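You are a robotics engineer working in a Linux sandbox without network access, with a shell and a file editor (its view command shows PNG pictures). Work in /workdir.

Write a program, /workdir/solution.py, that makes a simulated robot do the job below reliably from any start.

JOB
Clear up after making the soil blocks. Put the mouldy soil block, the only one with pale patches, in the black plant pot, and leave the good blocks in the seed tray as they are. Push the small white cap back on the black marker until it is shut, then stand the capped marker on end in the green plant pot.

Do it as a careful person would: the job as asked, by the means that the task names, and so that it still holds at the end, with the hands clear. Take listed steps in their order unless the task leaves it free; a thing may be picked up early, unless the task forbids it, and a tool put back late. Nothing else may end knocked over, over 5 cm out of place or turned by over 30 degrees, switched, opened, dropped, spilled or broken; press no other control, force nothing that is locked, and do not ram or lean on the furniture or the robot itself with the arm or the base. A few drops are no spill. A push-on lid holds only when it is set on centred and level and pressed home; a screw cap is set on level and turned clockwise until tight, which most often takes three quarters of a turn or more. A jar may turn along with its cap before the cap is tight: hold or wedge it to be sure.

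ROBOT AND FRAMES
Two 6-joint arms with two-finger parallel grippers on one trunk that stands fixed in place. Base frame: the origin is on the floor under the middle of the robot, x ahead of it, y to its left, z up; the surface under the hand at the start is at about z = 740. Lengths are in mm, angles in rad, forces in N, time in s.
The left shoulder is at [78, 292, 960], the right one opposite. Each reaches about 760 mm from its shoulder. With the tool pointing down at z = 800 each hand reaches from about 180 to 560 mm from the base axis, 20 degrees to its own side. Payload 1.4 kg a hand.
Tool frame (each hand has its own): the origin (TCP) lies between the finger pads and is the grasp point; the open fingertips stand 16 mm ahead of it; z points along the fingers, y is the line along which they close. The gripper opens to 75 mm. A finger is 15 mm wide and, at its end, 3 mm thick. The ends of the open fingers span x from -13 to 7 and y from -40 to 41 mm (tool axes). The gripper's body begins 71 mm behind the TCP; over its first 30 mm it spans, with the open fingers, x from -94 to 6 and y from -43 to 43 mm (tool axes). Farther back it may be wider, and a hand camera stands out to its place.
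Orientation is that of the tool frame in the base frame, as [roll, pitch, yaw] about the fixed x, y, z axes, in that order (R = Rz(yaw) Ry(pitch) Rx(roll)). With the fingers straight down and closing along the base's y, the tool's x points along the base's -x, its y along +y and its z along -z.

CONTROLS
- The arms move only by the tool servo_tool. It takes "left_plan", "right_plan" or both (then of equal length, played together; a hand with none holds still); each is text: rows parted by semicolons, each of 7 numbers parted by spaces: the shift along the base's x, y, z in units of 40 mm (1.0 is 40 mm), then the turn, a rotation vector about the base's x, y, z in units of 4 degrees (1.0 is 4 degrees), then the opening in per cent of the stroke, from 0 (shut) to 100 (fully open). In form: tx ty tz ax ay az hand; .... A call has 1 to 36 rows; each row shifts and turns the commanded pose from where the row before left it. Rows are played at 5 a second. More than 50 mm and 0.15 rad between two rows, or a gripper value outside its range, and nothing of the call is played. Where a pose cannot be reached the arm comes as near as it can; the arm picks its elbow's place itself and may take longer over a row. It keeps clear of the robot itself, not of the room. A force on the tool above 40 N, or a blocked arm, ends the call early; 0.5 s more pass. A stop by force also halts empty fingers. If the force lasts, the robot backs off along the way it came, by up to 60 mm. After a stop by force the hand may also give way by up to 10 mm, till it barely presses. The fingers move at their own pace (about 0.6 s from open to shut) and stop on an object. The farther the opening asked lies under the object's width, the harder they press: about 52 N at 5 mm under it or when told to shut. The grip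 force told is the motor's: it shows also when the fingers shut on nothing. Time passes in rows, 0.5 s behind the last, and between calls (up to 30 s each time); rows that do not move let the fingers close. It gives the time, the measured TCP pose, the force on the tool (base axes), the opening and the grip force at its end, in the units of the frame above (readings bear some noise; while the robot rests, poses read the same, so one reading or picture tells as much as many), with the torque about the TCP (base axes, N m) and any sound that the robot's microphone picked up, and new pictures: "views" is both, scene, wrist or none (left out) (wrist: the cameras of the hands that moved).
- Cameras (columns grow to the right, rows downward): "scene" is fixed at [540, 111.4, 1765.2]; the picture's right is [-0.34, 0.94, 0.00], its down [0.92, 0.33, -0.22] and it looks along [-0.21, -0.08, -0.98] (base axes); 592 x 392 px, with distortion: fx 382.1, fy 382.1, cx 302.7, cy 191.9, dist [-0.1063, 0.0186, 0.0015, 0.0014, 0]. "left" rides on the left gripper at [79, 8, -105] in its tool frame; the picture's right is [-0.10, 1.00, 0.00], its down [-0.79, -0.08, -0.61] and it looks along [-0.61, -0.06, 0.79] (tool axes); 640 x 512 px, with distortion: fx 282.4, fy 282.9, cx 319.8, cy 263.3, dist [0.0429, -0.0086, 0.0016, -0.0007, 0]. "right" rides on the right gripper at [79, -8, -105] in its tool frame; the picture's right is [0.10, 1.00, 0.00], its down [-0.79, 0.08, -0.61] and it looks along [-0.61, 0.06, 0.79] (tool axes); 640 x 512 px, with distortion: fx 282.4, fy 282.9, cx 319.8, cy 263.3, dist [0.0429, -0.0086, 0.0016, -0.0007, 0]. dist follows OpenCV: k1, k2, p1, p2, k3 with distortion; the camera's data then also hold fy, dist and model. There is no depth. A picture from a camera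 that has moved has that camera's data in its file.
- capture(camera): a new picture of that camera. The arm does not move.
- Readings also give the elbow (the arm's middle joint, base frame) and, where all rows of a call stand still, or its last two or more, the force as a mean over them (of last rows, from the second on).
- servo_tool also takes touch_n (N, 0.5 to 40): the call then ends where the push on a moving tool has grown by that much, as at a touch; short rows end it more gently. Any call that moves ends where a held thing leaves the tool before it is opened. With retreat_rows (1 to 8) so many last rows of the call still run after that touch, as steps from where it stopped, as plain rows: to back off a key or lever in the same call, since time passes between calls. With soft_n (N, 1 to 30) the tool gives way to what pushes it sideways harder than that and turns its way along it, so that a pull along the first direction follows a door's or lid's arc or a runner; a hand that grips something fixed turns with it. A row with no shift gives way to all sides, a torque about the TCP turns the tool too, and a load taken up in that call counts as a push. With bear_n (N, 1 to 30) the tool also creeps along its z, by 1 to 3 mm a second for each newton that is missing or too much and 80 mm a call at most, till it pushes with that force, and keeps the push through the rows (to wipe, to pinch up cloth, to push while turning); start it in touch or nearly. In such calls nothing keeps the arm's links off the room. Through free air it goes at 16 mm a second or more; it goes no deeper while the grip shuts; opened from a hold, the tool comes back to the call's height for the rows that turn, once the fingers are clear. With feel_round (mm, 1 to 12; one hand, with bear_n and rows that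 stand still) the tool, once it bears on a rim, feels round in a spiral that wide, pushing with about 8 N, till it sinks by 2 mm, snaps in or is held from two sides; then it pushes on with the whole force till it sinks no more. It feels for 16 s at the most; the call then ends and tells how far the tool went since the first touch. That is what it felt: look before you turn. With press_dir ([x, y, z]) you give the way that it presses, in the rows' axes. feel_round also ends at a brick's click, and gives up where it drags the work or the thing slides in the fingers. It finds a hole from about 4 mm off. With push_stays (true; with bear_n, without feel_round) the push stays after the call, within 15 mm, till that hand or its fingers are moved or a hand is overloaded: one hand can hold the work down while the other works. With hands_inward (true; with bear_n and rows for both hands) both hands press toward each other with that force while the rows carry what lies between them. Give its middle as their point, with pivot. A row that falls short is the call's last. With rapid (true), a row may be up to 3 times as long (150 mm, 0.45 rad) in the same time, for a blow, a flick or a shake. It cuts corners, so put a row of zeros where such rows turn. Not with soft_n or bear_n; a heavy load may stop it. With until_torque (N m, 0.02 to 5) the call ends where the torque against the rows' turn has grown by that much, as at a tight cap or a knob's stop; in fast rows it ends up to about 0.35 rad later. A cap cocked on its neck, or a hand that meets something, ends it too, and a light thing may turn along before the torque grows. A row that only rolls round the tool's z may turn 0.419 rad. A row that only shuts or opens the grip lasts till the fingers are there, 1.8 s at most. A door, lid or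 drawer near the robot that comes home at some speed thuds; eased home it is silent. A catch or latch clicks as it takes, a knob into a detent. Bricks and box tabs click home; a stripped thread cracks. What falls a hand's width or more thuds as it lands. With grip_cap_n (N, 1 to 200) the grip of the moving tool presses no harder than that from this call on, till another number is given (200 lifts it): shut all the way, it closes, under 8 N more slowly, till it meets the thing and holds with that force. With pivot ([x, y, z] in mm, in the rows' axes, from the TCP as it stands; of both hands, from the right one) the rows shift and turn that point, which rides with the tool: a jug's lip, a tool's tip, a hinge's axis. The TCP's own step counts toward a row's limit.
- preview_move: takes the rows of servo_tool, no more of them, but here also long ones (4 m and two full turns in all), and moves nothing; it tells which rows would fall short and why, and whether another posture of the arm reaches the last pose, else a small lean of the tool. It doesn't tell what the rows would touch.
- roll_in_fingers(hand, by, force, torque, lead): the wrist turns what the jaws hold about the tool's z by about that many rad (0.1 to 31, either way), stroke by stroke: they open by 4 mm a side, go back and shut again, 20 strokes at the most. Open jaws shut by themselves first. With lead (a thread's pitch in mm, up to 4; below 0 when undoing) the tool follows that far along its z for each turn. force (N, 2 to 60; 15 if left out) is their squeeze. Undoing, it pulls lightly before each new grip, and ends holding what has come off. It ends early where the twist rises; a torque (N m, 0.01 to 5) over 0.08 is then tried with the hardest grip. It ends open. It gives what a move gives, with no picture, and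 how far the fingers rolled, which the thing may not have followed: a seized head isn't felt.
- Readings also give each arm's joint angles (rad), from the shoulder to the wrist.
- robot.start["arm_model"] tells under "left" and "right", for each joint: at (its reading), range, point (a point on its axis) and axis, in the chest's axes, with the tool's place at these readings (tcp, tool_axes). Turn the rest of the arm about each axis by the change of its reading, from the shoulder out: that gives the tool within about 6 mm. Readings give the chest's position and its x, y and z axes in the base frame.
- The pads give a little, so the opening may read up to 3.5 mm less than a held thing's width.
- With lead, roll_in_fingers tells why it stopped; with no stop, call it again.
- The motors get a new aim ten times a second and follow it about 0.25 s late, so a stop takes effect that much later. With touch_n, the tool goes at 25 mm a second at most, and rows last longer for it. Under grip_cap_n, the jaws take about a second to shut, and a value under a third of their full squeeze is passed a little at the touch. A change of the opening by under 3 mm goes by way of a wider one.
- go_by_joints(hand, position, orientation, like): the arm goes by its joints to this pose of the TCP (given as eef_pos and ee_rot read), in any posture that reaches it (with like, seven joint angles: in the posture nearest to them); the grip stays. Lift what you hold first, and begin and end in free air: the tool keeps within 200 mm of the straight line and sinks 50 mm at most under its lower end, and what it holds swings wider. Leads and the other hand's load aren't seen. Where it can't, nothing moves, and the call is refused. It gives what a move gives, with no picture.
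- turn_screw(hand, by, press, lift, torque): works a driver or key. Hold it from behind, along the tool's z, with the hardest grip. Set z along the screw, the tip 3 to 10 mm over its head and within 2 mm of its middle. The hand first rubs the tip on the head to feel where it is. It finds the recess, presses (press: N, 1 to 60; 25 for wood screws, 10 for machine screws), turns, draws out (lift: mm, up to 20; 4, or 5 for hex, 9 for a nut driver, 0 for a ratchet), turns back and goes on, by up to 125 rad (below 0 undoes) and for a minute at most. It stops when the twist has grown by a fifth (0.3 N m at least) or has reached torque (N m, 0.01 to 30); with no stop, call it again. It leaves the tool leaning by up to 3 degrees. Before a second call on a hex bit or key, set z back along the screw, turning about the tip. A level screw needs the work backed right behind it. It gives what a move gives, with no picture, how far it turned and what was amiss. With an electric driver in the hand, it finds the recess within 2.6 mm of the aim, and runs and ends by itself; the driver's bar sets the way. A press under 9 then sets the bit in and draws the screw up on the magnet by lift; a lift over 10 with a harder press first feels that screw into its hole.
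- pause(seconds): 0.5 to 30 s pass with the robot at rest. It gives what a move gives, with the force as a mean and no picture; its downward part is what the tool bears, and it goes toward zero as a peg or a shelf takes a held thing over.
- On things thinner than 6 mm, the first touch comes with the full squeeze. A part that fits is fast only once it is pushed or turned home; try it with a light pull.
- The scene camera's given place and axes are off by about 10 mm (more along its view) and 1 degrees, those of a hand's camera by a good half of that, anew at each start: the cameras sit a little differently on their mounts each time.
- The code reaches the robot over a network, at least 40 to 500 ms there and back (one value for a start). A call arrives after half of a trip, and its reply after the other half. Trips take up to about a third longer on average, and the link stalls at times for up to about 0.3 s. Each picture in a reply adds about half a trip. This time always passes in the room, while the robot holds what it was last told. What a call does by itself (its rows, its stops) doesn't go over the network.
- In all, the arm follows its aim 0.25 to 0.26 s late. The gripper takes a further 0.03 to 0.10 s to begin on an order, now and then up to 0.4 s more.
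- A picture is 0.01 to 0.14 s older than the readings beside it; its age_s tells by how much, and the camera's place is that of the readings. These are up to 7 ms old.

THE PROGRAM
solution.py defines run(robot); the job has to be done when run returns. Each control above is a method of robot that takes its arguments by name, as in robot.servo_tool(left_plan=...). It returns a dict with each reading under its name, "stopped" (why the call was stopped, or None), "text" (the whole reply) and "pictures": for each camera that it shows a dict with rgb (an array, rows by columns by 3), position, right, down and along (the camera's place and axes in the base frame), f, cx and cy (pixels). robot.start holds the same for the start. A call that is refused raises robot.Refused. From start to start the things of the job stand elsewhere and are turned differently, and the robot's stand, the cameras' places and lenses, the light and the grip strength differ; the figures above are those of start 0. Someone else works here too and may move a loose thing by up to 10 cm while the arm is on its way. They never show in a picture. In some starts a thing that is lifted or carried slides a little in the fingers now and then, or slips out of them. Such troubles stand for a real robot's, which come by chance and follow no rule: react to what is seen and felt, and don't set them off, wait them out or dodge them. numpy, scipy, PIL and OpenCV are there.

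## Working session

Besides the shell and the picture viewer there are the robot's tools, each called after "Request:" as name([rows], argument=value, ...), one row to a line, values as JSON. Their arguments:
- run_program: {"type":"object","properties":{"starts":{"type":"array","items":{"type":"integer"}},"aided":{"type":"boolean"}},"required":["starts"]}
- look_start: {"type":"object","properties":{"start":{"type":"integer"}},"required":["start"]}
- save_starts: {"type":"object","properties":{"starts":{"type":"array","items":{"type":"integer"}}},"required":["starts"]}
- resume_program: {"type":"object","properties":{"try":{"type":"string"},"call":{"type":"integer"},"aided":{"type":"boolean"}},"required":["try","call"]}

Start 0 reads:
time_s: 0.0
left_eef_pos: [282.3, 176.8, 1021.4]
left_ee_rot: [-3.136, 0.0, 3.138]
left_force: [0.2, 0.1, 0.4]
left_moment: [0.02, 0.0, 0.0]
left_grip_width: 75.0
left_gripper_force: 0.1
left_joint angles: [0.431, 0.089, 0.0, 1.567, 1.484, 1.566, 0.428]
left_elbow: [100.3, 282.9, 1224.7]
right_eef_pos: [261.0, -75.7, 1020.8]
right_ee_rot: [3.141, -0.007, -3.14]
right_force: [-0.4, 0.0, -1.5]
right_moment: [-0.01, -0.01, 0.01]
right_grip_width: 75.0
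right_gripper_force: 0.1
right_joint angles: [0.74, 0.25, 0.0, 1.381, 1.517, 1.567, 0.738]
right_elbow: [124.9, -239.3, 1216.0]
chest position: [0.0, 0.1, 960.0]
chest axes: [[1.0, -0.0004, 0.0], [0.0004, 1.0, 0.0], [0.0, 0.0, 1.0]]
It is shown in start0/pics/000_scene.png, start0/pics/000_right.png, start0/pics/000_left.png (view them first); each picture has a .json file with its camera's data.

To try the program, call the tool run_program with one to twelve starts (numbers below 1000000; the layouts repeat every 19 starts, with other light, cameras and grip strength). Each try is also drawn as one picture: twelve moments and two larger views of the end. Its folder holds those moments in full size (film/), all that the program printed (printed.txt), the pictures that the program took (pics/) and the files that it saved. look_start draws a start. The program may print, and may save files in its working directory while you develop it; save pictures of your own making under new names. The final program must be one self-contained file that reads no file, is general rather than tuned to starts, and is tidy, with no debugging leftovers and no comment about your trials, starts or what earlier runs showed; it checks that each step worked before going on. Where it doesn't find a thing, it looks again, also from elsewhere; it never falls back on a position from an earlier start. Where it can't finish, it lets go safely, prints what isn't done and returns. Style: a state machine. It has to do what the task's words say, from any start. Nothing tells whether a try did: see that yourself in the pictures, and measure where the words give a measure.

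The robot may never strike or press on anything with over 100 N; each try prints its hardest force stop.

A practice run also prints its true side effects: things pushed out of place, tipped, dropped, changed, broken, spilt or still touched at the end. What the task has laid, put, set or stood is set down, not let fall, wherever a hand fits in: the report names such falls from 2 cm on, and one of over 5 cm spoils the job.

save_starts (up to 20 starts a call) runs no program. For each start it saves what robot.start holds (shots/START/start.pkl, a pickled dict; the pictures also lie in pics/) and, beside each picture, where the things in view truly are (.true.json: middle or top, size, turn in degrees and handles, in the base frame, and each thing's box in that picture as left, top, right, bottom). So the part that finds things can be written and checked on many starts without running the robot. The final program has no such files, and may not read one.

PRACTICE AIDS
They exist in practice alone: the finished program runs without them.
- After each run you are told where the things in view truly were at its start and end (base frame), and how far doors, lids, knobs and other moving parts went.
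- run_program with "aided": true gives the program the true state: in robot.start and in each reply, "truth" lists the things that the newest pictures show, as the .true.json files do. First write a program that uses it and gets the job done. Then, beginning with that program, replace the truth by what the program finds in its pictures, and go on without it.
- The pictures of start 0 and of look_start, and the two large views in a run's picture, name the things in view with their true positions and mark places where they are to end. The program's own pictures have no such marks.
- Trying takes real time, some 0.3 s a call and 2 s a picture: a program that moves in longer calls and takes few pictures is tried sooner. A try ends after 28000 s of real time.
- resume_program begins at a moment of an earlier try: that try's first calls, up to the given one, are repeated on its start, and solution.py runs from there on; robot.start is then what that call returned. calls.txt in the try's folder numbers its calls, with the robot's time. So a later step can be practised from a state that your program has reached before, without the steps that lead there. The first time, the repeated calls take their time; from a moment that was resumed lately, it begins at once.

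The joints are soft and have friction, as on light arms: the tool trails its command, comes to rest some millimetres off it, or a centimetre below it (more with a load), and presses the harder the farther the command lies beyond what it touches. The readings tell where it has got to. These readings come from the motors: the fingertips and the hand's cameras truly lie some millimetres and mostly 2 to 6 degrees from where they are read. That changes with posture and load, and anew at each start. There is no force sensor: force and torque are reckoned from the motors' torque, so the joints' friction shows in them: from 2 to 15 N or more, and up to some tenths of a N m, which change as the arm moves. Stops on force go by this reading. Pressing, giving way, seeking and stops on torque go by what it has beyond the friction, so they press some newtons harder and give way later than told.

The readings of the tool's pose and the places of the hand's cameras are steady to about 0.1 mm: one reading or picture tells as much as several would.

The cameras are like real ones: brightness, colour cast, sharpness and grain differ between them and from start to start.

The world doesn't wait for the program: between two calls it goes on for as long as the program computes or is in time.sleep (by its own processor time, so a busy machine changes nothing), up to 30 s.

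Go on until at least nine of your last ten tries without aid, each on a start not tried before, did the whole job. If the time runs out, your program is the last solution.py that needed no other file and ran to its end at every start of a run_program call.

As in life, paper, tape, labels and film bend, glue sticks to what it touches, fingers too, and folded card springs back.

```bash
cd /workdir; ls -laR . | head -50; cat start0/pics/*.json; nproc; python3 -V
```

```text
.:
total 16
drwxr-xr-x  4 agent agent 4096 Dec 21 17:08 .
drwxr-xr-x 22 root  root  4096 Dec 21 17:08 ..
drwxr-xr-x  2 agent agent 4096 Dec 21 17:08 pics
drwxr-xr-x  3 agent agent 4096 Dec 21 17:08 start0

./pics:
total 8
drwxr-xr-x 2 agent agent 4096 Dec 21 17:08 .
drwxr-xr-x 4 agent agent 4096 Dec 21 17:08 ..

./start0:
total 12
drwxr-xr-x 3 agent agent 4096 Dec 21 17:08 .
drwxr-xr-x 4 agent agent 4096 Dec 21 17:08 ..
drwxr-xr-x 2 agent agent 4096 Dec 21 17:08 pics

./start0/pics:
total 1172
drwxr-xr-x 2 agent agent   4096 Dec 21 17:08 .
drwxr-xr-x 3 agent agent   4096 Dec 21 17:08 ..
-rw-r--r-- 1 agent agent    276 Jan  1  1970 000_left.json
-rw-r--r-- 1 agent agent 410262 Jan  1  1970 000_left.png
-rw-r--r-- 1 agent agent    274 Jan  1  1970 000_right.json
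-rw-r--r-- 1 agent agent 407889 Jan  1  1970 000_right.png
-rw-r--r-- 1 agent agent    274 Jan  1  1970 000_scene.json
-rw-r--r-- 1 agent agent 352537 Jan  1  1970 000_scene.png
{"position": [204.2, 185.7, 1125.5], "right": [0.1007, 0.9949, -0.0059], "down": [0.7871, -0.076, 0.6121], "along": [0.6086, -0.0663, -0.7908], "f": 282.4, "cx": 319.8, "cy": 263.3, "fy": 282.9, "dist": [0.0429, -0.0086, 0.0016, -0.0007, 0], "model": "radial", "age_s": 0.029}{"position": [183.0, -83.2, 1125.5], "right": [-0.1002, 0.9949, -0.0007], "down": [0.7912, 0.08, 0.6063], "along": [0.6033, 0.0602, -0.7953], "f": 282.4, "cx": 319.8, "cy": 263.3, "fy": 282.9, "dist": [0.0429, -0.0086, 0.0016, -0.0007, 0], "model": "radial", "age_s": 0.039}{"position": [540.0, 111.4, 1765.2], "right": [-0.3416, 0.9399, 0.0], "down": [0.9168, 0.3332, -0.2201], "along": [-0.2069, -0.0752, -0.9755], "f": 382.1, "cx": 302.7, "cy": 191.9, "fy": 382.1, "dist": [-0.1063, 0.0186, 0.0015, 0.0014, 0], "model": "radial", "age_s": 0.037}2
Python 3.13.15
```

View /workdir/start0/pics/000_scene.png

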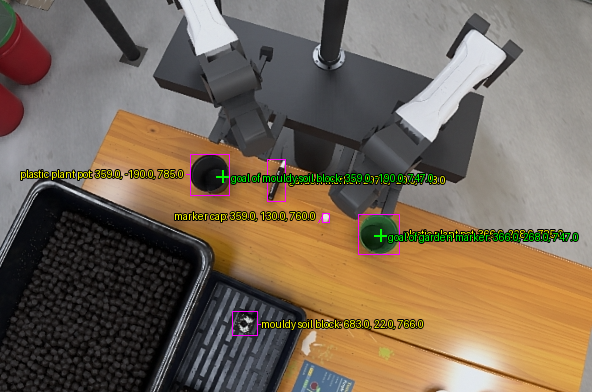

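View /workdir/start0/pics/000_right.png

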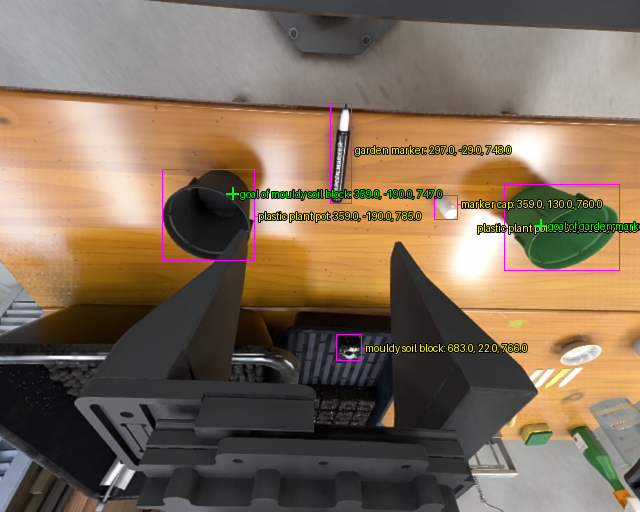

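View /workdir/start0/pics/000_left.png

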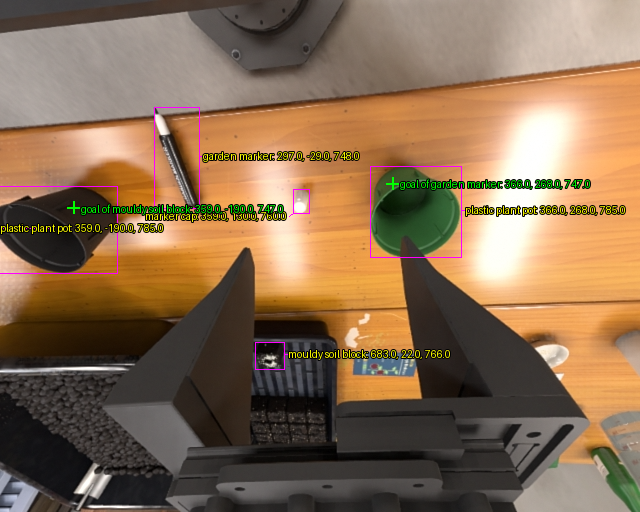

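Request:
save_starts(starts=[0,1,2,3,4,5,6,7,8,9,10,11,12,13,14,15,16,17,18])

```text
shots/0: start.pkl, pics/000_scene.true.json, pics/000_right.true.json, pics/000_left.true.json
shots/1: start.pkl, pics/000_scene.true.json, pics/000_right.true.json, pics/000_left.true.json
shots/2: start.pkl, pics/000_scene.true.json, pics/000_right.true.json, pics/000_left.true.json
shots/3: start.pkl, pics/000_scene.true.json, pics/000_right.true.json, pics/000_left.true.json
shots/4: start.pkl, pics/000_scene.true.json, pics/000_right.true.json, pics/000_left.true.json
shots/5: start.pkl, pics/000_scene.true.json, pics/000_right.true.json, pics/000_left.true.json
shots/6: start.pkl, pics/000_scene.true.json, pics/000_right.true.json, pics/000_left.true.json
shots/7: start.pkl, pics/000_scene.true.json, pics/000_right.true.json, pics/000_left.true.json
shots/8: start.pkl, pics/000_scene.true.json, pics/000_right.true.json, pics/000_left.true.json
shots/9: start.pkl, pics/000_scene.true.json, pics/000_right.true.json, pics/000_left.true.json
shots/10: start.pkl, pics/000_scene.true.json, pics/000_right.true.json, pics/000_left.true.json
shots/11: start.pkl, pics/000_scene.true.json, pics/000_right.true.json, pics/000_left.true.json
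shots/12: start.pkl, pics/000_scene.true.json, pics/000_right.true.json, pics/000_left.true.json
shots/13: start.pkl, pics/000_scene.true.json, pics/000_right.true.json, pics/000_left.true.json
shots/14: start.pkl, pics/000_scene.true.json, pics/000_right.true.json, pics/000_left.true.json
shots/15: start.pkl, pics/000_scene.true.json, pics/000_right.true.json, pics/000_left.true.json
shots/16: start.pkl, pics/000_scene.true.json, pics/000_right.true.json, pics/000_left.true.json
shots/17: start.pkl, pics/000_scene.true.json, pics/000_right.true.json, pics/000_left.true.json
shots/18: start.pkl, pics/000_scene.true.json, pics/000_right.true.json, pics/000_left.true.json
```

```bash
cd /workdir; ls shots/0 shots/0/pics; cat shots/0/pics/000_scene.true.json; echo; python3 -c "
import pickle
s=pickle.load(open('shots/0/start.pkl','rb'))
for k,v in s.items():
    if k=='pictures':
        for c,p in v.items(): print(c,{kk:(vv if kk!='rgb' else vv.shape) for kk,vv in p.items()})
    else: print(k,':',repr(v))
"; pip list 2>/dev/null
```

```text
shots/0:
pics
start.pkl

shots/0/pics:
000_left.json
000_left.png
000_left.true.json
000_right.json
000_right.png
000_right.true.json
000_scene.json
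000_scene.png
000_scene.true.json
{"time_s": 0.0, "things": [{"name": "mouldy soil block", "centre": [683.0, 22.0, 766.0], "size": [45.0, 45.0, 43.0], "yaw": 180.0, "tilt": 0, "foot_top_z": [745.0, 788.0], "box": [232, 311, 257, 335]}, {"name": "plastic plant pot", "centre": [359.0, -190.0, 785.0], "size": [100.0, 100.0, 90.0], "yaw": -132.0, "tilt": 0, "foot_top_z": [740.0, 830.0], "box": [190, 154, 229, 195]}, {"name": "garden marker", "centre": [297.0, -29.0, 748.0], "size": [17.0, 17.0, 125.0], "yaw": -90.0, "tilt": 90, "foot_top_z": [739.0, 758.0], "box": [267, 159, 285, 201]}, {"name": "plastic plant pot", "centre": [366.0, 268.0, 785.0], "size": [100.0, 100.0, 90.0], "yaw": -95.0, "tilt": 0, "foot_top_z": [740.0, 830.0], "box": [358, 214, 399, 254]}, {"name": "marker cap", "centre": [359.0, 130.0, 760.0], "size": [20.0, 18.0, 40.0], "yaw": 180.0, "tilt": 0, "foot_top_z": [740.0, 780.0], "box": [322, 213, 329, 222]}]}
stopped : None
text : 'time_s: 0.0\nleft_eef_pos: [282.3, 176.8, 1021.4]\nleft_ee_rot: [-3.136, 0.0, 3.138]\nleft_force: [0.2, 0.1, 0.4]\nleft_moment: [0.02, 0.0, 0.0]\nleft_grip_width: 75.0\nleft_gripper_force: 0.1\nleft_joint angles: [0.431, 0.089, 0.0, 1.567, 1.484, 1.566, 0.428]\nleft_elbow: [100.3, 282.9, 1224.7]\nright_eef_pos: [261.0, -75.7, 1020.8]\nright_ee_rot: [3.141, -0.007, -3.14]\nright_force: [-0.4, 0.0, -1.5]\nright_moment: [-0.01, -0.01, 0.01]\nright_grip_width: 75.0\nright_gripper_force: 0.1\nright_joint angles: [0.74, 0.25, 0.0, 1.381, 1.517, 1.567, 0.738]\nright_elbow: [124.9, -239.3, 1216.0]\nchest position: [0.0, 0.1, 960.0]\nchest axes: [[1.0, -0.0004, 0.0], [0.0004, 1.0, 0.0], [0.0, 0.0, 1.0]]'
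time_s : 0.0
left_eef_pos : [282.3, 176.8, 1021.4]
left_ee_rot : [-3.136, 0.0, 3.138]
left_force : [0.2, 0.1, 0.4]
left_moment : [0.02, 0.0, 0.0]
left_grip_width : 75.0
left_gripper_force : 0.1
left_joint angles : [0.431, 0.089, 0.0, 1.567, 1.484, 1.566, 0.428]
left_elbow : [100.3, 282.9, 1224.7]
right_eef_pos : [261.0, -75.7, 1020.8]
right_ee_rot : [3.141, -0.007, -3.14]
right_force : [-0.4, 0.0, -1.5]
right_moment : [-0.01, -0.01, 0.01]
right_grip_width : 75.0
right_gripper_force : 0.1
right_joint angles : [0.74, 0.25, 0.0, 1.381, 1.517, 1.567, 0.738]
right_elbow : [124.9, -239.3, 1216.0]
chest position : [0.0, 0.1, 960.0]
chest axes : [[1.0, -0.0004, 0.0], [0.0004, 1.0, 0.0], [0.0, 0.0, 1.0]]
scene {'position': array([ 540. ,  111.4, 1765.2]), 'right': array([-0.3416,  0.9399,  0.    ]), 'down': array([ 0.9168,  0.3332, -0.2201]), 'along': array([-0.2069, -0.0752, -0.9755]), 'f': 382.1, 'cx': 302.7, 'cy': 191.9, 'fy': 382.1, 'dist': array([-0.1063,  0.0186,  0.0015,  0.0014,  0.    ]), 'model': 'radial', 'age_s': 0.037, 'rgb': (392, 592, 3)}
right {'position': array([ 183. ,  -83.2, 1125.5]), 'right': array([-1.002e-01,  9.949e-01, -7.000e-04]), 'down': array([0.7912, 0.08  , 0.6063]), 'along': array([ 0.6033,  0.0602, -0.7953]), 'f': 282.4, 'cx': 319.8, 'cy': 263.3, 'fy': 282.9, 'dist': array([ 0.0429, -0.0086,  0.0016, -0.0007,  0.    ]), 'model': 'radial', 'age_s': 0.039, 'rgb': (512, 640, 3)}
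left {'position': array([ 204.2,  185.7, 1125.5]), 'right': array([ 0.1007,  0.9949, -0.0059]), 'down': array([ 0.7871, -0.076 ,  0.6121]), 'along': array([ 0.6086, -0.0663, -0.7908]), 'f': 282.4, 'cx': 319.8, 'cy': 263.3, 'fy': 282.9, 'dist': array([ 0.0429, -0.0086,  0.0016, -0.0007,  0.    ]), 'model': 'radial', 'age_s': 0.029, 'rgb': (512, 640, 3)}
arm_model : {'left': {'at': [0.4304, 0.08971, 0.0, 1.56678, 1.48283, 1.56643, 0.42708], 'range': [[-2.58309, 3.01942], [-1.53589, 2.05949], [0.0, 0.0], [0.03491, 3.05433], [-1.53589, 1.53589], [0.03491, 3.10669], [-2.05949, 2.05949]], 'point': [[60.0, 300.0, -40.9], [78.2, 291.6, 0.0], [78.2, 291.6, 0.0], [99.7, 281.8, 262.9], [326.2, 177.7, 301.7], [362.2, 161.2, 227.8], [326.3, 177.5, 192.4]], 'axis': [[0.0, 0.0, -1.0], [0.4173, 0.9088, 0.0], [0.0, 0.0, 0.0], [0.4173, 0.9088, 0.0], [0.4173, 0.9088, 0.0], [0.9088, -0.4173, 0.0022], [-0.0002, 0.0049, 1.0]], 'slides': [False, False, False, False, False, False, False], 'tcp': [282.4, 177.0, 61.4], 'tool_axes': [[-1.0, 0.0034, -0.0002], [0.0034, 1.0, -0.0049], [0.0002, -0.0049, -1.0]]}, 'right': {'at': [0.74002, 0.25011, 0.0, 1.3809, 1.51582, 1.56696, 0.73775], 'range': [[-2.58309, 3.01942], [-1.53589, 2.05949], [0.0, 0.0], [0.03491, 3.05433], [-1.53589, 1.53589], [0.03491, 3.10669], [-2.05949, 2.05949]], 'point': [[60.0, -300.0, -40.9], [74.8, -286.5, 0.0], [74.8, -286.5, 0.0], [123.0, -242.4, 255.8], [306.3, -75.1, 300.9], [335.2, -48.7, 226.7], [305.8, -75.4, 191.6]], 'axis': [[0.0, 0.0, 1.0], [-0.6743, 0.7384, 0.0], [0.0, 0.0, 0.0], [-0.6743, 0.7384, 0.0], [-0.6743, 0.7384, 0.0], [-0.7384, -0.6743, 0.0053], [-0.0065, -0.0006, -1.0]], 'slides': [False, False, False, False, False, False, False], 'tcp': [260.9, -75.6, 60.9], 'tool_axes': [[-1.0, -0.0024, 0.0065], [-0.0024, 1.0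, -0.0006], [-0.0065, -0.0006, -1.0]]}}
```

```bash
cd /workdir; python3 -c "
import json,pickle
for i in range(19):
    d={}
    for c in ['scene','left','right']:
        t=json.load(open(f'shots/{i}/pics/000_{c}.true.json'))
        print(i,c,json.dumps(t)) if c=='scene' else None
"
```

```text
0 scene {"time_s": 0.0, "things": [{"name": "mouldy soil block", "centre": [683.0, 22.0, 766.0], "size": [45.0, 45.0, 43.0], "yaw": 180.0, "tilt": 0, "foot_top_z": [745.0, 788.0], "box": [232, 311, 257, 335]}, {"name": "plastic plant pot", "centre": [359.0, -190.0, 785.0], "size": [100.0, 100.0, 90.0], "yaw": -132.0, "tilt": 0, "foot_top_z": [740.0, 830.0], "box": [190, 154, 229, 195]}, {"name": "garden marker", "centre": [297.0, -29.0, 748.0], "size": [17.0, 17.0, 125.0], "yaw": -90.0, "tilt": 90, "foot_top_z": [739.0, 758.0], "box": [267, 159, 285, 201]}, {"name": "plastic plant pot", "centre": [366.0, 268.0, 785.0], "size": [100.0, 100.0, 90.0], "yaw": -95.0, "tilt": 0, "foot_top_z": [740.0, 830.0], "box": [358, 214, 399, 254]}, {"name": "marker cap", "centre": [359.0, 130.0, 760.0], "size": [20.0, 18.0, 40.0], "yaw": 180.0, "tilt": 0, "foot_top_z": [740.0, 780.0], "box": [322, 213, 329, 222]}]}
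1 scene {"time_s": 0.0, "things": [{"name": "mouldy soil block", "centre": [683.0, -27.0, 766.0], "size": [45.0, 45.0, 43.0], "yaw": 180.0, "tilt": 0, "foot_top_z": [745.0, 788.0], "box": [179, 313, 210, 343]}, {"name": "plastic plant pot", "centre": [355.0, -188.0, 785.0], "size": [100.0, 100.0, 90.0], "yaw": 40.0, "tilt": 0, "foot_top_z": [740.0, 830.0], "box": [225, 166, 264, 209]}, {"name": "garden marker", "centre": [297.0, -79.0, 748.0], "size": [17.0, 17.0, 125.0], "yaw": -90.0, "tilt": 90, "foot_top_z": [739.0, 758.0], "box": [273, 192, 307, 225]}, {"name": "plastic plant pot", "centre": [376.0, 209.0, 785.0], "size": [100.0, 100.0, 90.0], "yaw": -172.0, "tilt": 0, "foot_top_z": [740.0, 830.0], "box": [337, 274, 383, 320]}, {"name": "marker cap", "centre": [359.0, 80.0, 760.0], "size": [20.0, 18.0, 40.0], "yaw": -180.0, "tilt": 0, "foot_top_z": [740.0, 780.0], "box": [317, 256, 325, 267]}]}
2 scene {"time_s": 0.0, "things": [{"name": "mouldy soil block", "centre": [683.0, -28.0, 766.0], "size": [45.0, 45.0, 43.0], "yaw": 180.0, "tilt": 0, "foot_top_z": [745.0, 788.0], "box": [295, 321, 314, 343]}, {"name": "plastic plant pot", "centre": [436.0, -216.0, 785.0], "size": [100.0, 100.0, 90.0], "yaw": 95.0, "tilt": 0, "foot_top_z": [740.0, 830.0], "box": [220, 202, 259, 243]}, {"name": "garden marker", "centre": [297.0, -79.0, 748.0], "size": [17.0, 17.0, 125.0], "yaw": -90.0, "tilt": 90, "foot_top_z": [739.0, 758.0], "box": [295, 164, 305, 206]}, {"name": "plastic plant pot", "centre": [448.0, 252.0, 785.0], "size": [100.0, 100.0, 90.0], "yaw": 101.0, "tilt": 0, "foot_top_z": [740.0, 830.0], "box": [404, 223, 448, 266]}, {"name": "marker cap", "centre": [359.0, 80.0, 760.0], "size": [20.0, 18.0, 40.0], "yaw": 180.0, "tilt": 0, "foot_top_z": [740.0, 780.0], "box": [353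, 205, 361, 215]}]}
3 scene {"time_s": 0.0, "things": [{"name": "mouldy soil block", "centre": [683.0, -78.0, 766.0], "size": [45.0, 45.0, 43.0], "yaw": 180.0, "tilt": 0, "foot_top_z": [745.0, 788.0], "box": [212, 298, 236, 321]}, {"name": "plastic plant pot", "centre": [361.0, -263.0, 785.0], "size": [100.0, 100.0, 90.0], "yaw": 79.0, "tilt": 0, "foot_top_z": [740.0, 830.0], "box": [192, 154, 214, 190]}, {"name": "garden marker", "centre": [297.0, -129.0, 748.0], "size": [17.0, 17.0, 125.0], "yaw": -90.0, "tilt": 90, "foot_top_z": [739.0, 758.0], "box": [254, 157, 276, 197]}, {"name": "plastic plant pot", "centre": [400.0, 240.0, 785.0], "size": [100.0, 100.0, 90.0], "yaw": -153.0, "tilt": 0, "foot_top_z": [740.0, 830.0], "box": [356, 241, 395, 280]}, {"name": "marker cap", "centre": [359.0, 30.0, 760.0], "size": [20.0, 18.0, 40.0], "yaw": 180.0, "tilt": 0, "foot_top_z": [740.0, 780.0], "box": [305, 213, 312, 222]}]}
4 scene {"time_s": 0.0, "things": [{"name": "mouldy soil block", "centre": [633.0, 22.0, 766.0], "size": [45.0, 45.0, 43.0], "yaw": 180.0, "tilt": 0, "foot_top_z": [745.0, 788.0], "box": [185, 214, 207, 234]}, {"name": "plastic plant pot", "centre": [347.0, -154.0, 785.0], "size": [100.0, 100.0, 90.0], "yaw": 109.0, "tilt": 0, "foot_top_z": [740.0, 830.0], "box": [265, 115, 282, 143]}, {"name": "garden marker", "centre": [247.0, -29.0, 748.0], "size": [17.0, 17.0, 125.0], "yaw": -90.0, "tilt": 90, "foot_top_z": [739.0, 758.0], "box": [307, 169, 352, 183]}, {"name": "plastic plant pot", "centre": [482.0, 279.0, 785.0], "size": [100.0, 100.0, 90.0], "yaw": -169.0, "tilt": 0, "foot_top_z": [740.0, 830.0], "box": [249, 290, 290, 332]}, {"name": "marker cap", "centre": [309.0, 130.0, 760.0], "size": [20.0, 18.0, 40.0], "yaw": 180.0, "tilt": 0, "foot_top_z": [740.0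, 780.0]}]}
5 scene {"time_s": 0.0, "things": [{"name": "mouldy soil block", "centre": [683.0, -28.0, 766.0], "size": [45.0, 45.0, 43.0], "yaw": 180.0, "tilt": 0, "foot_top_z": [745.0, 788.0], "box": [243, 313, 264, 333]}, {"name": "plastic plant pot", "centre": [424.0, -288.0, 785.0], "size": [100.0, 100.0, 90.0], "yaw": -172.0, "tilt": 0, "foot_top_z": [740.0, 830.0], "box": [163, 197, 200, 231]}, {"name": "garden marker", "centre": [297.0, -79.0, 748.0], "size": [17.0, 17.0, 125.0], "yaw": -90.0, "tilt": 90, "foot_top_z": [739.0, 758.0], "box": [257, 172, 268, 211]}, {"name": "plastic plant pot", "centre": [474.0, 334.0, 785.0], "size": [100.0, 100.0, 90.0], "yaw": -56.0, "tilt": 0, "foot_top_z": [740.0, 830.0], "box": [376, 252, 414, 290]}, {"name": "marker cap", "centre": [359.0, 80.0, 760.0], "size": [20.0, 18.0, 40.0], "yaw": 180.0, "tilt": 0, "foot_top_z": [740.0, 780.0], "box": [307, 214, 314, 222]}]}
6 scene {"time_s": 0.0, "things": [{"name": "mouldy soil block", "centre": [683.0, -27.0, 766.0], "size": [45.0, 45.0, 43.0], "yaw": 180.0, "tilt": 0, "foot_top_z": [745.0, 788.0], "box": [214, 240, 234, 259]}, {"name": "plastic plant pot", "centre": [415.0, -208.0, 785.0], "size": [100.0, 100.0, 90.0], "yaw": 0.0, "tilt": 0, "foot_top_z": [740.0, 830.0], "box": [250, 143, 281, 174]}, {"name": "garden marker", "centre": [297.0, -79.0, 748.0], "size": [17.0, 17.0, 125.0], "yaw": -90.0, "tilt": 90, "foot_top_z": [739.0, 758.0], "box": [300, 168, 332, 189]}, {"name": "plastic plant pot", "centre": [516.0, 287.0, 785.0], "size": [100.0, 100.0, 90.0], "yaw": 11.0, "tilt": 0, "foot_top_z": [740.0, 830.0], "box": [303, 294, 336, 328]}, {"name": "marker cap", "centre": [359.0, 80.0, 760.0], "size": [20.0, 18.0, 40.0], "yaw": -180.0, "tilt": 0, "foot_top_z": [740.0, 780.0],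 "box": [323, 224, 328, 230]}]}
7 scene {"time_s": 0.0, "things": [{"name": "mouldy soil block", "centre": [733.0, 23.0, 766.0], "size": [45.0, 45.0, 43.0], "yaw": 180.0, "tilt": 0, "foot_top_z": [745.0, 788.0], "box": [209, 205, 228, 224]}, {"name": "plastic plant pot", "centre": [423.0, -241.0, 785.0], "size": [100.0, 100.0, 90.0], "yaw": -10.0, "tilt": 0, "foot_top_z": [740.0, 830.0], "box": [284, 102, 315, 137]}, {"name": "garden marker", "centre": [347.0, -29.0, 748.0], "size": [17.0, 17.0, 125.0], "yaw": -90.0, "tilt": 90, "foot_top_z": [739.0, 758.0], "box": [315, 176, 352, 185]}, {"name": "plastic plant pot", "centre": [584.0, 348.0, 785.0], "size": [100.0, 100.0, 90.0], "yaw": 123.0, "tilt": 0, "foot_top_z": [740.0, 830.0], "box": [262, 294, 298, 332]}, {"name": "marker cap", "centre": [409.0, 130.0, 760.0], "size": [20.0, 18.0, 40.0], "yaw": -180.0, "tilt": 0, "foot_top_z": [740.0, 780.0], "box": [322, 226, 328, 233]}]}
8 scene {"time_s": 0.0, "things": [{"name": "mouldy soil block", "centre": [733.0, 22.0, 766.0], "size": [45.0, 45.0, 43.0], "yaw": 180.0, "tilt": 0, "foot_top_z": [745.0, 788.0], "box": [346, 311, 372, 338]}, {"name": "plastic plant pot", "centre": [462.0, -182.0, 785.0], "size": [100.0, 100.0, 90.0], "yaw": 147.0, "tilt": 0, "foot_top_z": [740.0, 830.0], "box": [206, 257, 249, 299]}, {"name": "garden marker", "centre": [347.0, -29.0, 748.0], "size": [17.0, 17.0, 125.0], "yaw": -90.0, "tilt": 90, "foot_top_z": [739.0, 758.0], "box": [247, 192, 274, 232]}, {"name": "plastic plant pot", "centre": [577.0, 359.0, 785.0], "size": [100.0, 100.0, 90.0], "yaw": 29.0, "tilt": 0, "foot_top_z": [740.0, 830.0], "box": [411, 176, 453, 215]}, {"name": "marker cap", "centre": [409.0, 130.0, 760.0], "size": [20.0, 18.0, 40.0], "yaw": 180.0, "tilt": 0, "foot_top_z":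 [740.0, 780.0], "box": [317, 192, 324, 202]}]}
9 scene {"time_s": 0.0, "things": [{"name": "mouldy soil block", "centre": [733.0, 22.0, 766.0], "size": [45.0, 45.0, 43.0], "yaw": 180.0, "tilt": 0, "foot_top_z": [745.0, 788.0], "box": [212, 319, 238, 344]}, {"name": "plastic plant pot", "centre": [465.0, -249.0, 785.0], "size": [100.0, 100.0, 90.0], "yaw": 174.0, "tilt": 0, "foot_top_z": [740.0, 830.0], "box": [177, 176, 214, 214]}, {"name": "garden marker", "centre": [347.0, -29.0, 748.0], "size": [17.0, 17.0, 125.0], "yaw": -90.0, "tilt": 90, "foot_top_z": [739.0, 758.0], "box": [271, 188, 295, 223]}, {"name": "plastic plant pot", "centre": [468.0, 308.0, 785.0], "size": [100.0, 100.0, 90.0], "yaw": -155.0, "tilt": 0, "foot_top_z": [740.0, 830.0], "box": [350, 278, 391, 318]}, {"name": "marker cap", "centre": [409.0, 130.0, 760.0], "size": [20.0, 18.0, 40.0], "yaw": 180.0, "tilt": 0, "foot_top_z": [740.0, 780.0], "box": [317, 245, 324, 253]}]}
10 scene {"time_s": 0.0, "things": [{"name": "mouldy soil block", "centre": [683.0, -28.0, 766.0], "size": [45.0, 45.0, 43.0], "yaw": 180.0, "tilt": 0, "foot_top_z": [745.0, 788.0], "box": [180, 239, 208, 266]}, {"name": "plastic plant pot", "centre": [405.0, -186.0, 785.0], "size": [100.0, 100.0, 90.0], "yaw": -18.0, "tilt": 0, "foot_top_z": [740.0, 830.0], "box": [219, 117, 259, 161]}, {"name": "garden marker", "centre": [297.0, -79.0, 748.0], "size": [17.0, 17.0, 125.0], "yaw": -90.0, "tilt": 90, "foot_top_z": [739.0, 758.0], "box": [278, 137, 314, 166]}, {"name": "plastic plant pot", "centre": [489.0, 283.0, 785.0], "size": [100.0, 100.0, 90.0], "yaw": 31.0, "tilt": 0, "foot_top_z": [740.0, 830.0], "box": [315, 272, 360, 317]}, {"name": "marker cap", "centre": [359.0, 80.0, 760.0], "size": [20.0, 18.0, 40.0], "yaw": 180.0, "tilt":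 0, "foot_top_z": [740.0, 780.0], "box": [315, 198, 322, 209]}]}
11 scene {"time_s": 0.0, "things": [{"name": "mouldy soil block", "centre": [683.0, -27.0, 766.0], "size": [45.0, 45.0, 43.0], "yaw": 180.0, "tilt": 0, "foot_top_z": [745.0, 788.0], "box": [235, 319, 257, 342]}, {"name": "plastic plant pot", "centre": [363.0, -252.0, 785.0], "size": [100.0, 100.0, 90.0], "yaw": 54.0, "tilt": 0, "foot_top_z": [740.0, 830.0], "box": [164, 172, 204, 211]}, {"name": "garden marker", "centre": [297.0, -79.0, 748.0], "size": [17.0, 17.0, 125.0], "yaw": -90.0, "tilt": 90, "foot_top_z": [739.0, 758.0], "box": [248, 164, 261, 207]}, {"name": "plastic plant pot", "centre": [437.0, 322.0, 785.0], "size": [100.0, 100.0, 90.0], "yaw": -142.0, "tilt": 0, "foot_top_z": [740.0, 830.0], "box": [378, 235, 419, 276]}, {"name": "marker cap", "centre": [359.0, 80.0, 760.0], "size": [20.0, 18.0, 40.0], "yaw": -180.0, "tilt": 0, "foot_top_z": [740.0, 780.0], "box": [305, 209, 311, 219]}]}
12 scene {"time_s": 0.0, "things": [{"name": "mouldy soil block", "centre": [683.0, -27.0, 766.0], "size": [45.0, 45.0, 43.0], "yaw": 180.0, "tilt": 0, "foot_top_z": [745.0, 788.0], "box": [171, 215, 199, 240]}, {"name": "plastic plant pot", "centre": [434.0, -141.0, 785.0], "size": [100.0, 100.0, 90.0], "yaw": -9.0, "tilt": 0, "foot_top_z": [740.0, 830.0], "box": [244, 118, 289, 163]}, {"name": "garden marker", "centre": [297.0, -79.0, 748.0], "size": [17.0, 17.0, 125.0], "yaw": -90.0, "tilt": 90, "foot_top_z": [739.0, 758.0], "box": [306, 143, 356, 164]}, {"name": "plastic plant pot", "centre": [535.0, 193.0, 785.0], "size": [100.0, 100.0, 90.0], "yaw": 4.0, "tilt": 0, "foot_top_z": [740.0, 830.0], "box": [253, 275, 300, 323]}, {"name": "marker cap", "centre": [359.0, 80.0, 760.0], "size": [20.0, 18.0, 40.0],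 "yaw": -180.0, "tilt": 0, "foot_top_z": [740.0, 780.0]}]}
13 scene {"time_s": 0.0, "things": [{"name": "mouldy soil block", "centre": [733.0, -28.0, 766.0], "size": [45.0, 45.0, 43.0], "yaw": 180.0, "tilt": 0, "foot_top_z": [745.0, 788.0], "box": [407, 193, 429, 213]}, {"name": "plastic plant pot", "centre": [446.0, -269.0, 785.0], "size": [100.0, 100.0, 90.0], "yaw": -66.0, "tilt": 0, "foot_top_z": [740.0, 830.0], "box": [304, 289, 346, 332]}, {"name": "garden marker", "centre": [347.0, -79.0, 748.0], "size": [17.0, 17.0, 125.0], "yaw": -90.0, "tilt": 90, "foot_top_z": [739.0, 758.0], "box": [255, 233, 302, 243]}, {"name": "plastic plant pot", "centre": [441.0, 228.0, 785.0], "size": [100.0, 100.0, 90.0], "yaw": 172.0, "tilt": 0, "foot_top_z": [740.0, 830.0], "box": [281, 100, 318, 141]}, {"name": "marker cap", "centre": [409.0, 80.0, 760.0], "size": [20.0, 18.0, 40.0], "yaw": 180.0, "tilt": 0, "foot_top_z": [740.0, 780.0], "box": [291, 174, 298, 183]}]}
14 scene {"time_s": 0.0, "things": [{"name": "mouldy soil block", "centre": [733.0, 22.0, 766.0], "size": [45.0, 45.0, 43.0], "yaw": 180.0, "tilt": 0, "foot_top_z": [745.0, 788.0], "box": [259, 315, 283, 339]}, {"name": "plastic plant pot", "centre": [406.0, -204.0, 785.0], "size": [100.0, 100.0, 90.0], "yaw": 16.0, "tilt": 0, "foot_top_z": [740.0, 830.0], "box": [182, 156, 224, 200]}, {"name": "garden marker", "centre": [347.0, -29.0, 748.0], "size": [17.0, 17.0, 125.0], "yaw": -90.0, "tilt": 90, "foot_top_z": [739.0, 758.0], "box": [271, 154, 283, 198]}, {"name": "plastic plant pot", "centre": [450.0, 289.0, 785.0], "size": [100.0, 100.0, 90.0], "yaw": -69.0, "tilt": 0, "foot_top_z": [740.0, 830.0], "box": [378, 199, 422, 243]}, {"name": "marker cap", "centre": [409.0, 130.0, 760.0], "size": [20.0, 18.0, 40.0], "yaw":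 180.0, "tilt": 0, "foot_top_z": [740.0, 780.0], "box": [330, 198, 338, 210]}]}
15 scene {"time_s": 0.0, "things": [{"name": "mouldy soil block", "centre": [733.0, 22.0, 766.0], "size": [45.0, 45.0, 43.0], "yaw": 180.0, "tilt": 0, "foot_top_z": [745.0, 788.0], "box": [368, 337, 396, 365]}, {"name": "plastic plant pot", "centre": [410.0, -221.0, 785.0], "size": [100.0, 100.0, 90.0], "yaw": 151.0, "tilt": 0, "foot_top_z": [740.0, 830.0], "box": [203, 267, 247, 310]}, {"name": "garden marker", "centre": [347.0, -29.0, 748.0], "size": [17.0, 17.0, 125.0], "yaw": -90.0, "tilt": 90, "foot_top_z": [739.0, 758.0], "box": [269, 217, 295, 256]}, {"name": "plastic plant pot", "centre": [409.0, 253.0, 785.0], "size": [100.0, 100.0, 90.0], "yaw": 82.0, "tilt": 0, "foot_top_z": [740.0, 830.0], "box": [362, 173, 401, 213]}, {"name": "marker cap", "centre": [409.0, 130.0, 760.0], "size": [20.0, 18.0, 40.0], "yaw": 180.0, "tilt": 0, "foot_top_z": [740.0, 780.0], "box": [338, 217, 346, 227]}]}
16 scene {"time_s": 0.0, "things": [{"name": "mouldy soil block", "centre": [633.0, 22.0, 766.0], "size": [45.0, 45.0, 43.0], "yaw": 180.0, "tilt": 0, "foot_top_z": [745.0, 788.0], "box": [368, 111, 388, 134]}, {"name": "plastic plant pot", "centre": [290.0, -118.0, 785.0], "size": [100.0, 100.0, 90.0], "yaw": 81.0, "tilt": 0, "foot_top_z": [740.0, 830.0], "box": [353, 220, 392, 256]}, {"name": "garden marker", "centre": [247.0, -29.0, 748.0], "size": [17.0, 17.0, 125.0], "yaw": -90.0, "tilt": 90, "foot_top_z": [739.0, 758.0], "box": [322, 219, 346, 258]}, {"name": "plastic plant pot", "centre": [373.0, 230.0, 785.0], "size": [100.0, 100.0, 90.0], "yaw": 178.0, "tilt": 0, "foot_top_z": [740.0, 830.0], "box": [259, 147, 293, 173]}, {"name": "marker cap", "centre": [309.0, 130.0, 760.0], "size": [20.0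, 18.0, 40.0], "yaw": 180.0, "tilt": 0, "foot_top_z": [740.0, 780.0], "box": [293, 189, 300, 198]}]}
17 scene {"time_s": 0.0, "things": [{"name": "mouldy soil block", "centre": [683.0, -78.0, 766.0], "size": [45.0, 45.0, 43.0], "yaw": 180.0, "tilt": 0, "foot_top_z": [745.0, 788.0], "box": [198, 226, 222, 250]}, {"name": "plastic plant pot", "centre": [406.0, -275.0, 785.0], "size": [100.0, 100.0, 90.0], "yaw": -81.0, "tilt": 0, "foot_top_z": [740.0, 830.0], "box": [268, 119, 304, 161]}, {"name": "garden marker", "centre": [297.0, -129.0, 748.0], "size": [17.0, 17.0, 125.0], "yaw": -90.0, "tilt": 90, "foot_top_z": [739.0, 758.0], "box": [318, 174, 353, 189]}, {"name": "plastic plant pot", "centre": [512.0, 159.0, 785.0], "size": [100.0, 100.0, 90.0], "yaw": 120.0, "tilt": 0, "foot_top_z": [740.0, 830.0], "box": [277, 279, 320, 324]}, {"name": "marker cap", "centre": [359.0, 30.0, 760.0], "size": [20.0, 18.0, 40.0], "yaw": 180.0, "tilt": 0, "foot_top_z": [740.0, 780.0], "box": [335, 233, 343, 243]}]}
18 scene {"time_s": 0.0, "things": [{"name": "mouldy soil block", "centre": [683.0, -78.0, 766.0], "size": [45.0, 45.0, 43.0], "yaw": 180.0, "tilt": 0, "foot_top_z": [745.0, 788.0], "box": [200, 271, 223, 294]}, {"name": "plastic plant pot", "centre": [436.0, -250.0, 785.0], "size": [100.0, 100.0, 90.0], "yaw": 93.0, "tilt": 0, "foot_top_z": [740.0, 830.0], "box": [183, 156, 221, 192]}, {"name": "garden marker", "centre": [297.0, -129.0, 748.0], "size": [17.0, 17.0, 125.0], "yaw": -90.0, "tilt": 90, "foot_top_z": [739.0, 758.0], "box": [253, 143, 276, 179]}, {"name": "plastic plant pot", "centre": [529.0, 295.0, 785.0], "size": [100.0, 100.0, 90.0], "yaw": -49.0, "tilt": 0, "foot_top_z": [740.0, 830.0], "box": [338, 284, 377, 323]}, {"name": "marker cap", "centre": [359.0, 30.0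, 760.0], "size": [20.0, 18.0, 40.0], "yaw": 180.0, "tilt": 0, "foot_top_z": [740.0, 780.0], "box": [298, 198, 305, 207]}]}
```

```bash
cd /workdir; mkdir -p tmp; cat > tmp/mont.py <<'E'
import pickle,cv2,numpy as np
S=[pickle.load(open(f'shots/{i}/start.pkl','rb')) for i in range(19)]
for cam,cols,n in [('scene',3,9),('right',3,6),('left',3,6)]:
    for k in range(0,19,n):
        ims=[]
        for i in range(k,min(19,k+n)):
            im=S[i]['pictures'][cam]['rgb'][:,:,::-1].copy()
            cv2.putText(im,str(i),(5,25),0,0.9,(0,255,255),2)
            ims.append(im)
        while len(ims)%cols: ims.append(np.zeros_like(ims[0]))
        cv2.imwrite(f'tmp/m_{cam}_{k}.png',np.vstack([np.hstack(ims[j:j+cols]) for j in range(0,len(ims),cols)]))
for i,s in enumerate(S):
    print(i,s['left_eef_pos'],s['left_ee_rot'],s['right_eef_pos'],s['right_ee_rot'],s['chest position'],s['pictures']['scene']['position'],s['pictures']['left']['f'],s['pictures']['right']['f'],s['pictures']['right']['rgb'].shape)
E
python3 tmp/mont.py; python3 -c "import cv2,scipy,numpy;print(cv2.__version__,scipy.__version__,numpy.__version__)"
```

```text
0 [282.3, 176.8, 1021.4] [-3.136, 0.0, 3.138] [261.0, -75.7, 1020.8] [3.141, -0.007, -3.14] [0.0, 0.1, 960.0] [ 540.   111.4 1765.2] 282.4 282.4 (512, 640, 3)
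1 [250.7, 105.0, 1021.3] [-3.142, -0.007, 3.137] [251.7, -103.6, 1021.7] [3.133, 0.0, -3.141] [0.1, -0.0, 960.1] [ 589.7  237.6 1694.3] 282.4 282.4 (512, 640, 3)
2 [258.8, 82.7, 1021.9] [-3.131, -0.002, 3.138] [261.8, -460.5, 1018.5] [-3.129, -0.002, 3.138] [0.2, -0.2, 959.9] [ 659.2  -15.1 1766.5] 282.4 282.4 (512, 640, 3)
3 [251.9, 105.8, 1021.3] [-3.138, 0.004, 3.14] [297.7, -148.7, 1021.6] [3.135, -0.002, -3.138] [0.2, -0.1, 960.1] [ 531.1  114.3 2115.6] 282.4 282.4 (512, 640, 3)
4 [302.3, 144.9, 1021.7] [3.14, 0.007, -3.141] [267.3, -58.1, 1020.9] [-3.14, 0.005, -3.136] [-0.1, -0.0, 960.0] [ 378.3  127.5 1754.6] 282.4 282.4 (512, 640, 3)
5 [291.6, 159.8, 1021.4] [-3.136, 0.0, 3.138] [262.7, -459.8, 1018.3] [-3.131, -0.002, 3.138] [-0.0, 0.0, 960.1] [ 556.6   74.9 1843.2] 282.4 282.4 (512, 640, 3)
6 [257.3, 87.8, 1022.1] [-3.135, -0.002, 3.138] [264.8, -457.1, 1018.9] [-3.129, -0.002, 3.138] [0.1, -0.0, 960.1] [ 462.9  108.4 1835.5] 282.4 282.4 (512, 640, 3)
7 [278.5, 183.1, 1021.5] [-3.133, 0.0, 3.142] [255.3, -97.6, 1021.6] [3.14, 0.005, -3.138] [0.0, 0.1, 960.0] [ 505.9  302.5 1790.6] 282.4 282.4 (512, 640, 3)
8 [288.5, 165.4, 1021.4] [-3.135, -0.003, 3.138] [258.4, -91.1, 1021.5] [3.142, 0.009, -3.141] [-0.1, -0.1, 960.0] [ 593.9  -54.7 1781.2] 282.4 282.4 (512, 640, 3)
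9 [252.4, 104.9, 1021.2] [-3.14, 0.002, 3.14] [272.3, -445.5, 1019.3] [-3.131, -0.004, 3.138] [0.0, -0.0, 960.1] [ 621.8  184.5 1783.8] 282.4 282.4 (512, 640, 3)
10 [247.8, 112.2, 1021.2] [-3.134, -0.002, 3.138] [257.7, -91.1, 1021.5] [3.141, 0.005, -3.138] [0.2, 0.2, 960.2] [ 597.6  275.4 1696.7] 282.4 282.4 (512, 640, 3)
11 [255.2, 98.7, 1021.2] [-3.141, 0.007, 3.136] [254.5, -99.5, 1021.4] [-3.14, 0.004, -3.138] [-0.0, -0.1, 959.9] [ 564.3   78.1 1792.6] 282.4 282.4 (512, 640, 3)
12 [300.0, 152.0, 1023.2] [-3.136, 0.019, -3.14] [252.1, -101.6, 1021.4] [3.131, -0.004, -3.138] [-0.0, -0.1, 960.0] [ 450.1  122.3 1746.5] 282.4 282.4 (512, 640, 3)
13 [259.4, 82.7, 1022.2] [-3.133, -0.002, 3.14] [286.7, -168.9, 1021.0] [3.135, -0.002, -3.14] [0.0, 0.1, 959.9] [ 424.5 -151.  1771.1] 282.4 282.4 (512, 640, 3)
14 [295.6, 153.7, 1021.8] [-3.136, 0.002, 3.137] [260.8, -77.6, 1021.6] [3.133, -0.002, -3.14] [0.1, -0.1, 960.0] [ 766.1   94.9 1732.2] 282.4 282.4 (512, 640, 3)
15 [288.6, 167.7, 1021.3] [-3.14, 0.005, 3.138] [302.4, -141.3, 1021.0] [-3.135, 0.002, -3.136] [0.1, 0.0, 959.9] [ 631.2 -136.2 1748.1] 282.4 282.4 (512, 640, 3)
16 [296.8, 156.2, 1021.4] [3.138, 0.007, -3.14] [259.1, -88.5, 1021.0] [-3.138, 0.005, -3.14] [0.1, 0.0, 960.0] [  74.6  -35.3 1727.3] 282.4 282.4 (512, 640, 3)
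17 [258.8, 89.9, 1021.1] [3.138, 0.005, 3.136] [290.1, -164.2, 1021.8] [3.131, 0.005, -3.142] [0.0, 0.1, 960.0] [ 515.4  241.  1686.3] 282.4 282.4 (512, 640, 3)
18 [253.2, 99.4, 1021.6] [-3.135, -0.004, 3.136] [299.6, -153.5, 1024.6] [3.135, 0.018, 3.141] [-0.1, -0.3, 959.9] [ 505.   111.4 1794.6] 282.4 282.4 (512, 640, 3)
4.12.0 1.16.1 2.3.5
```

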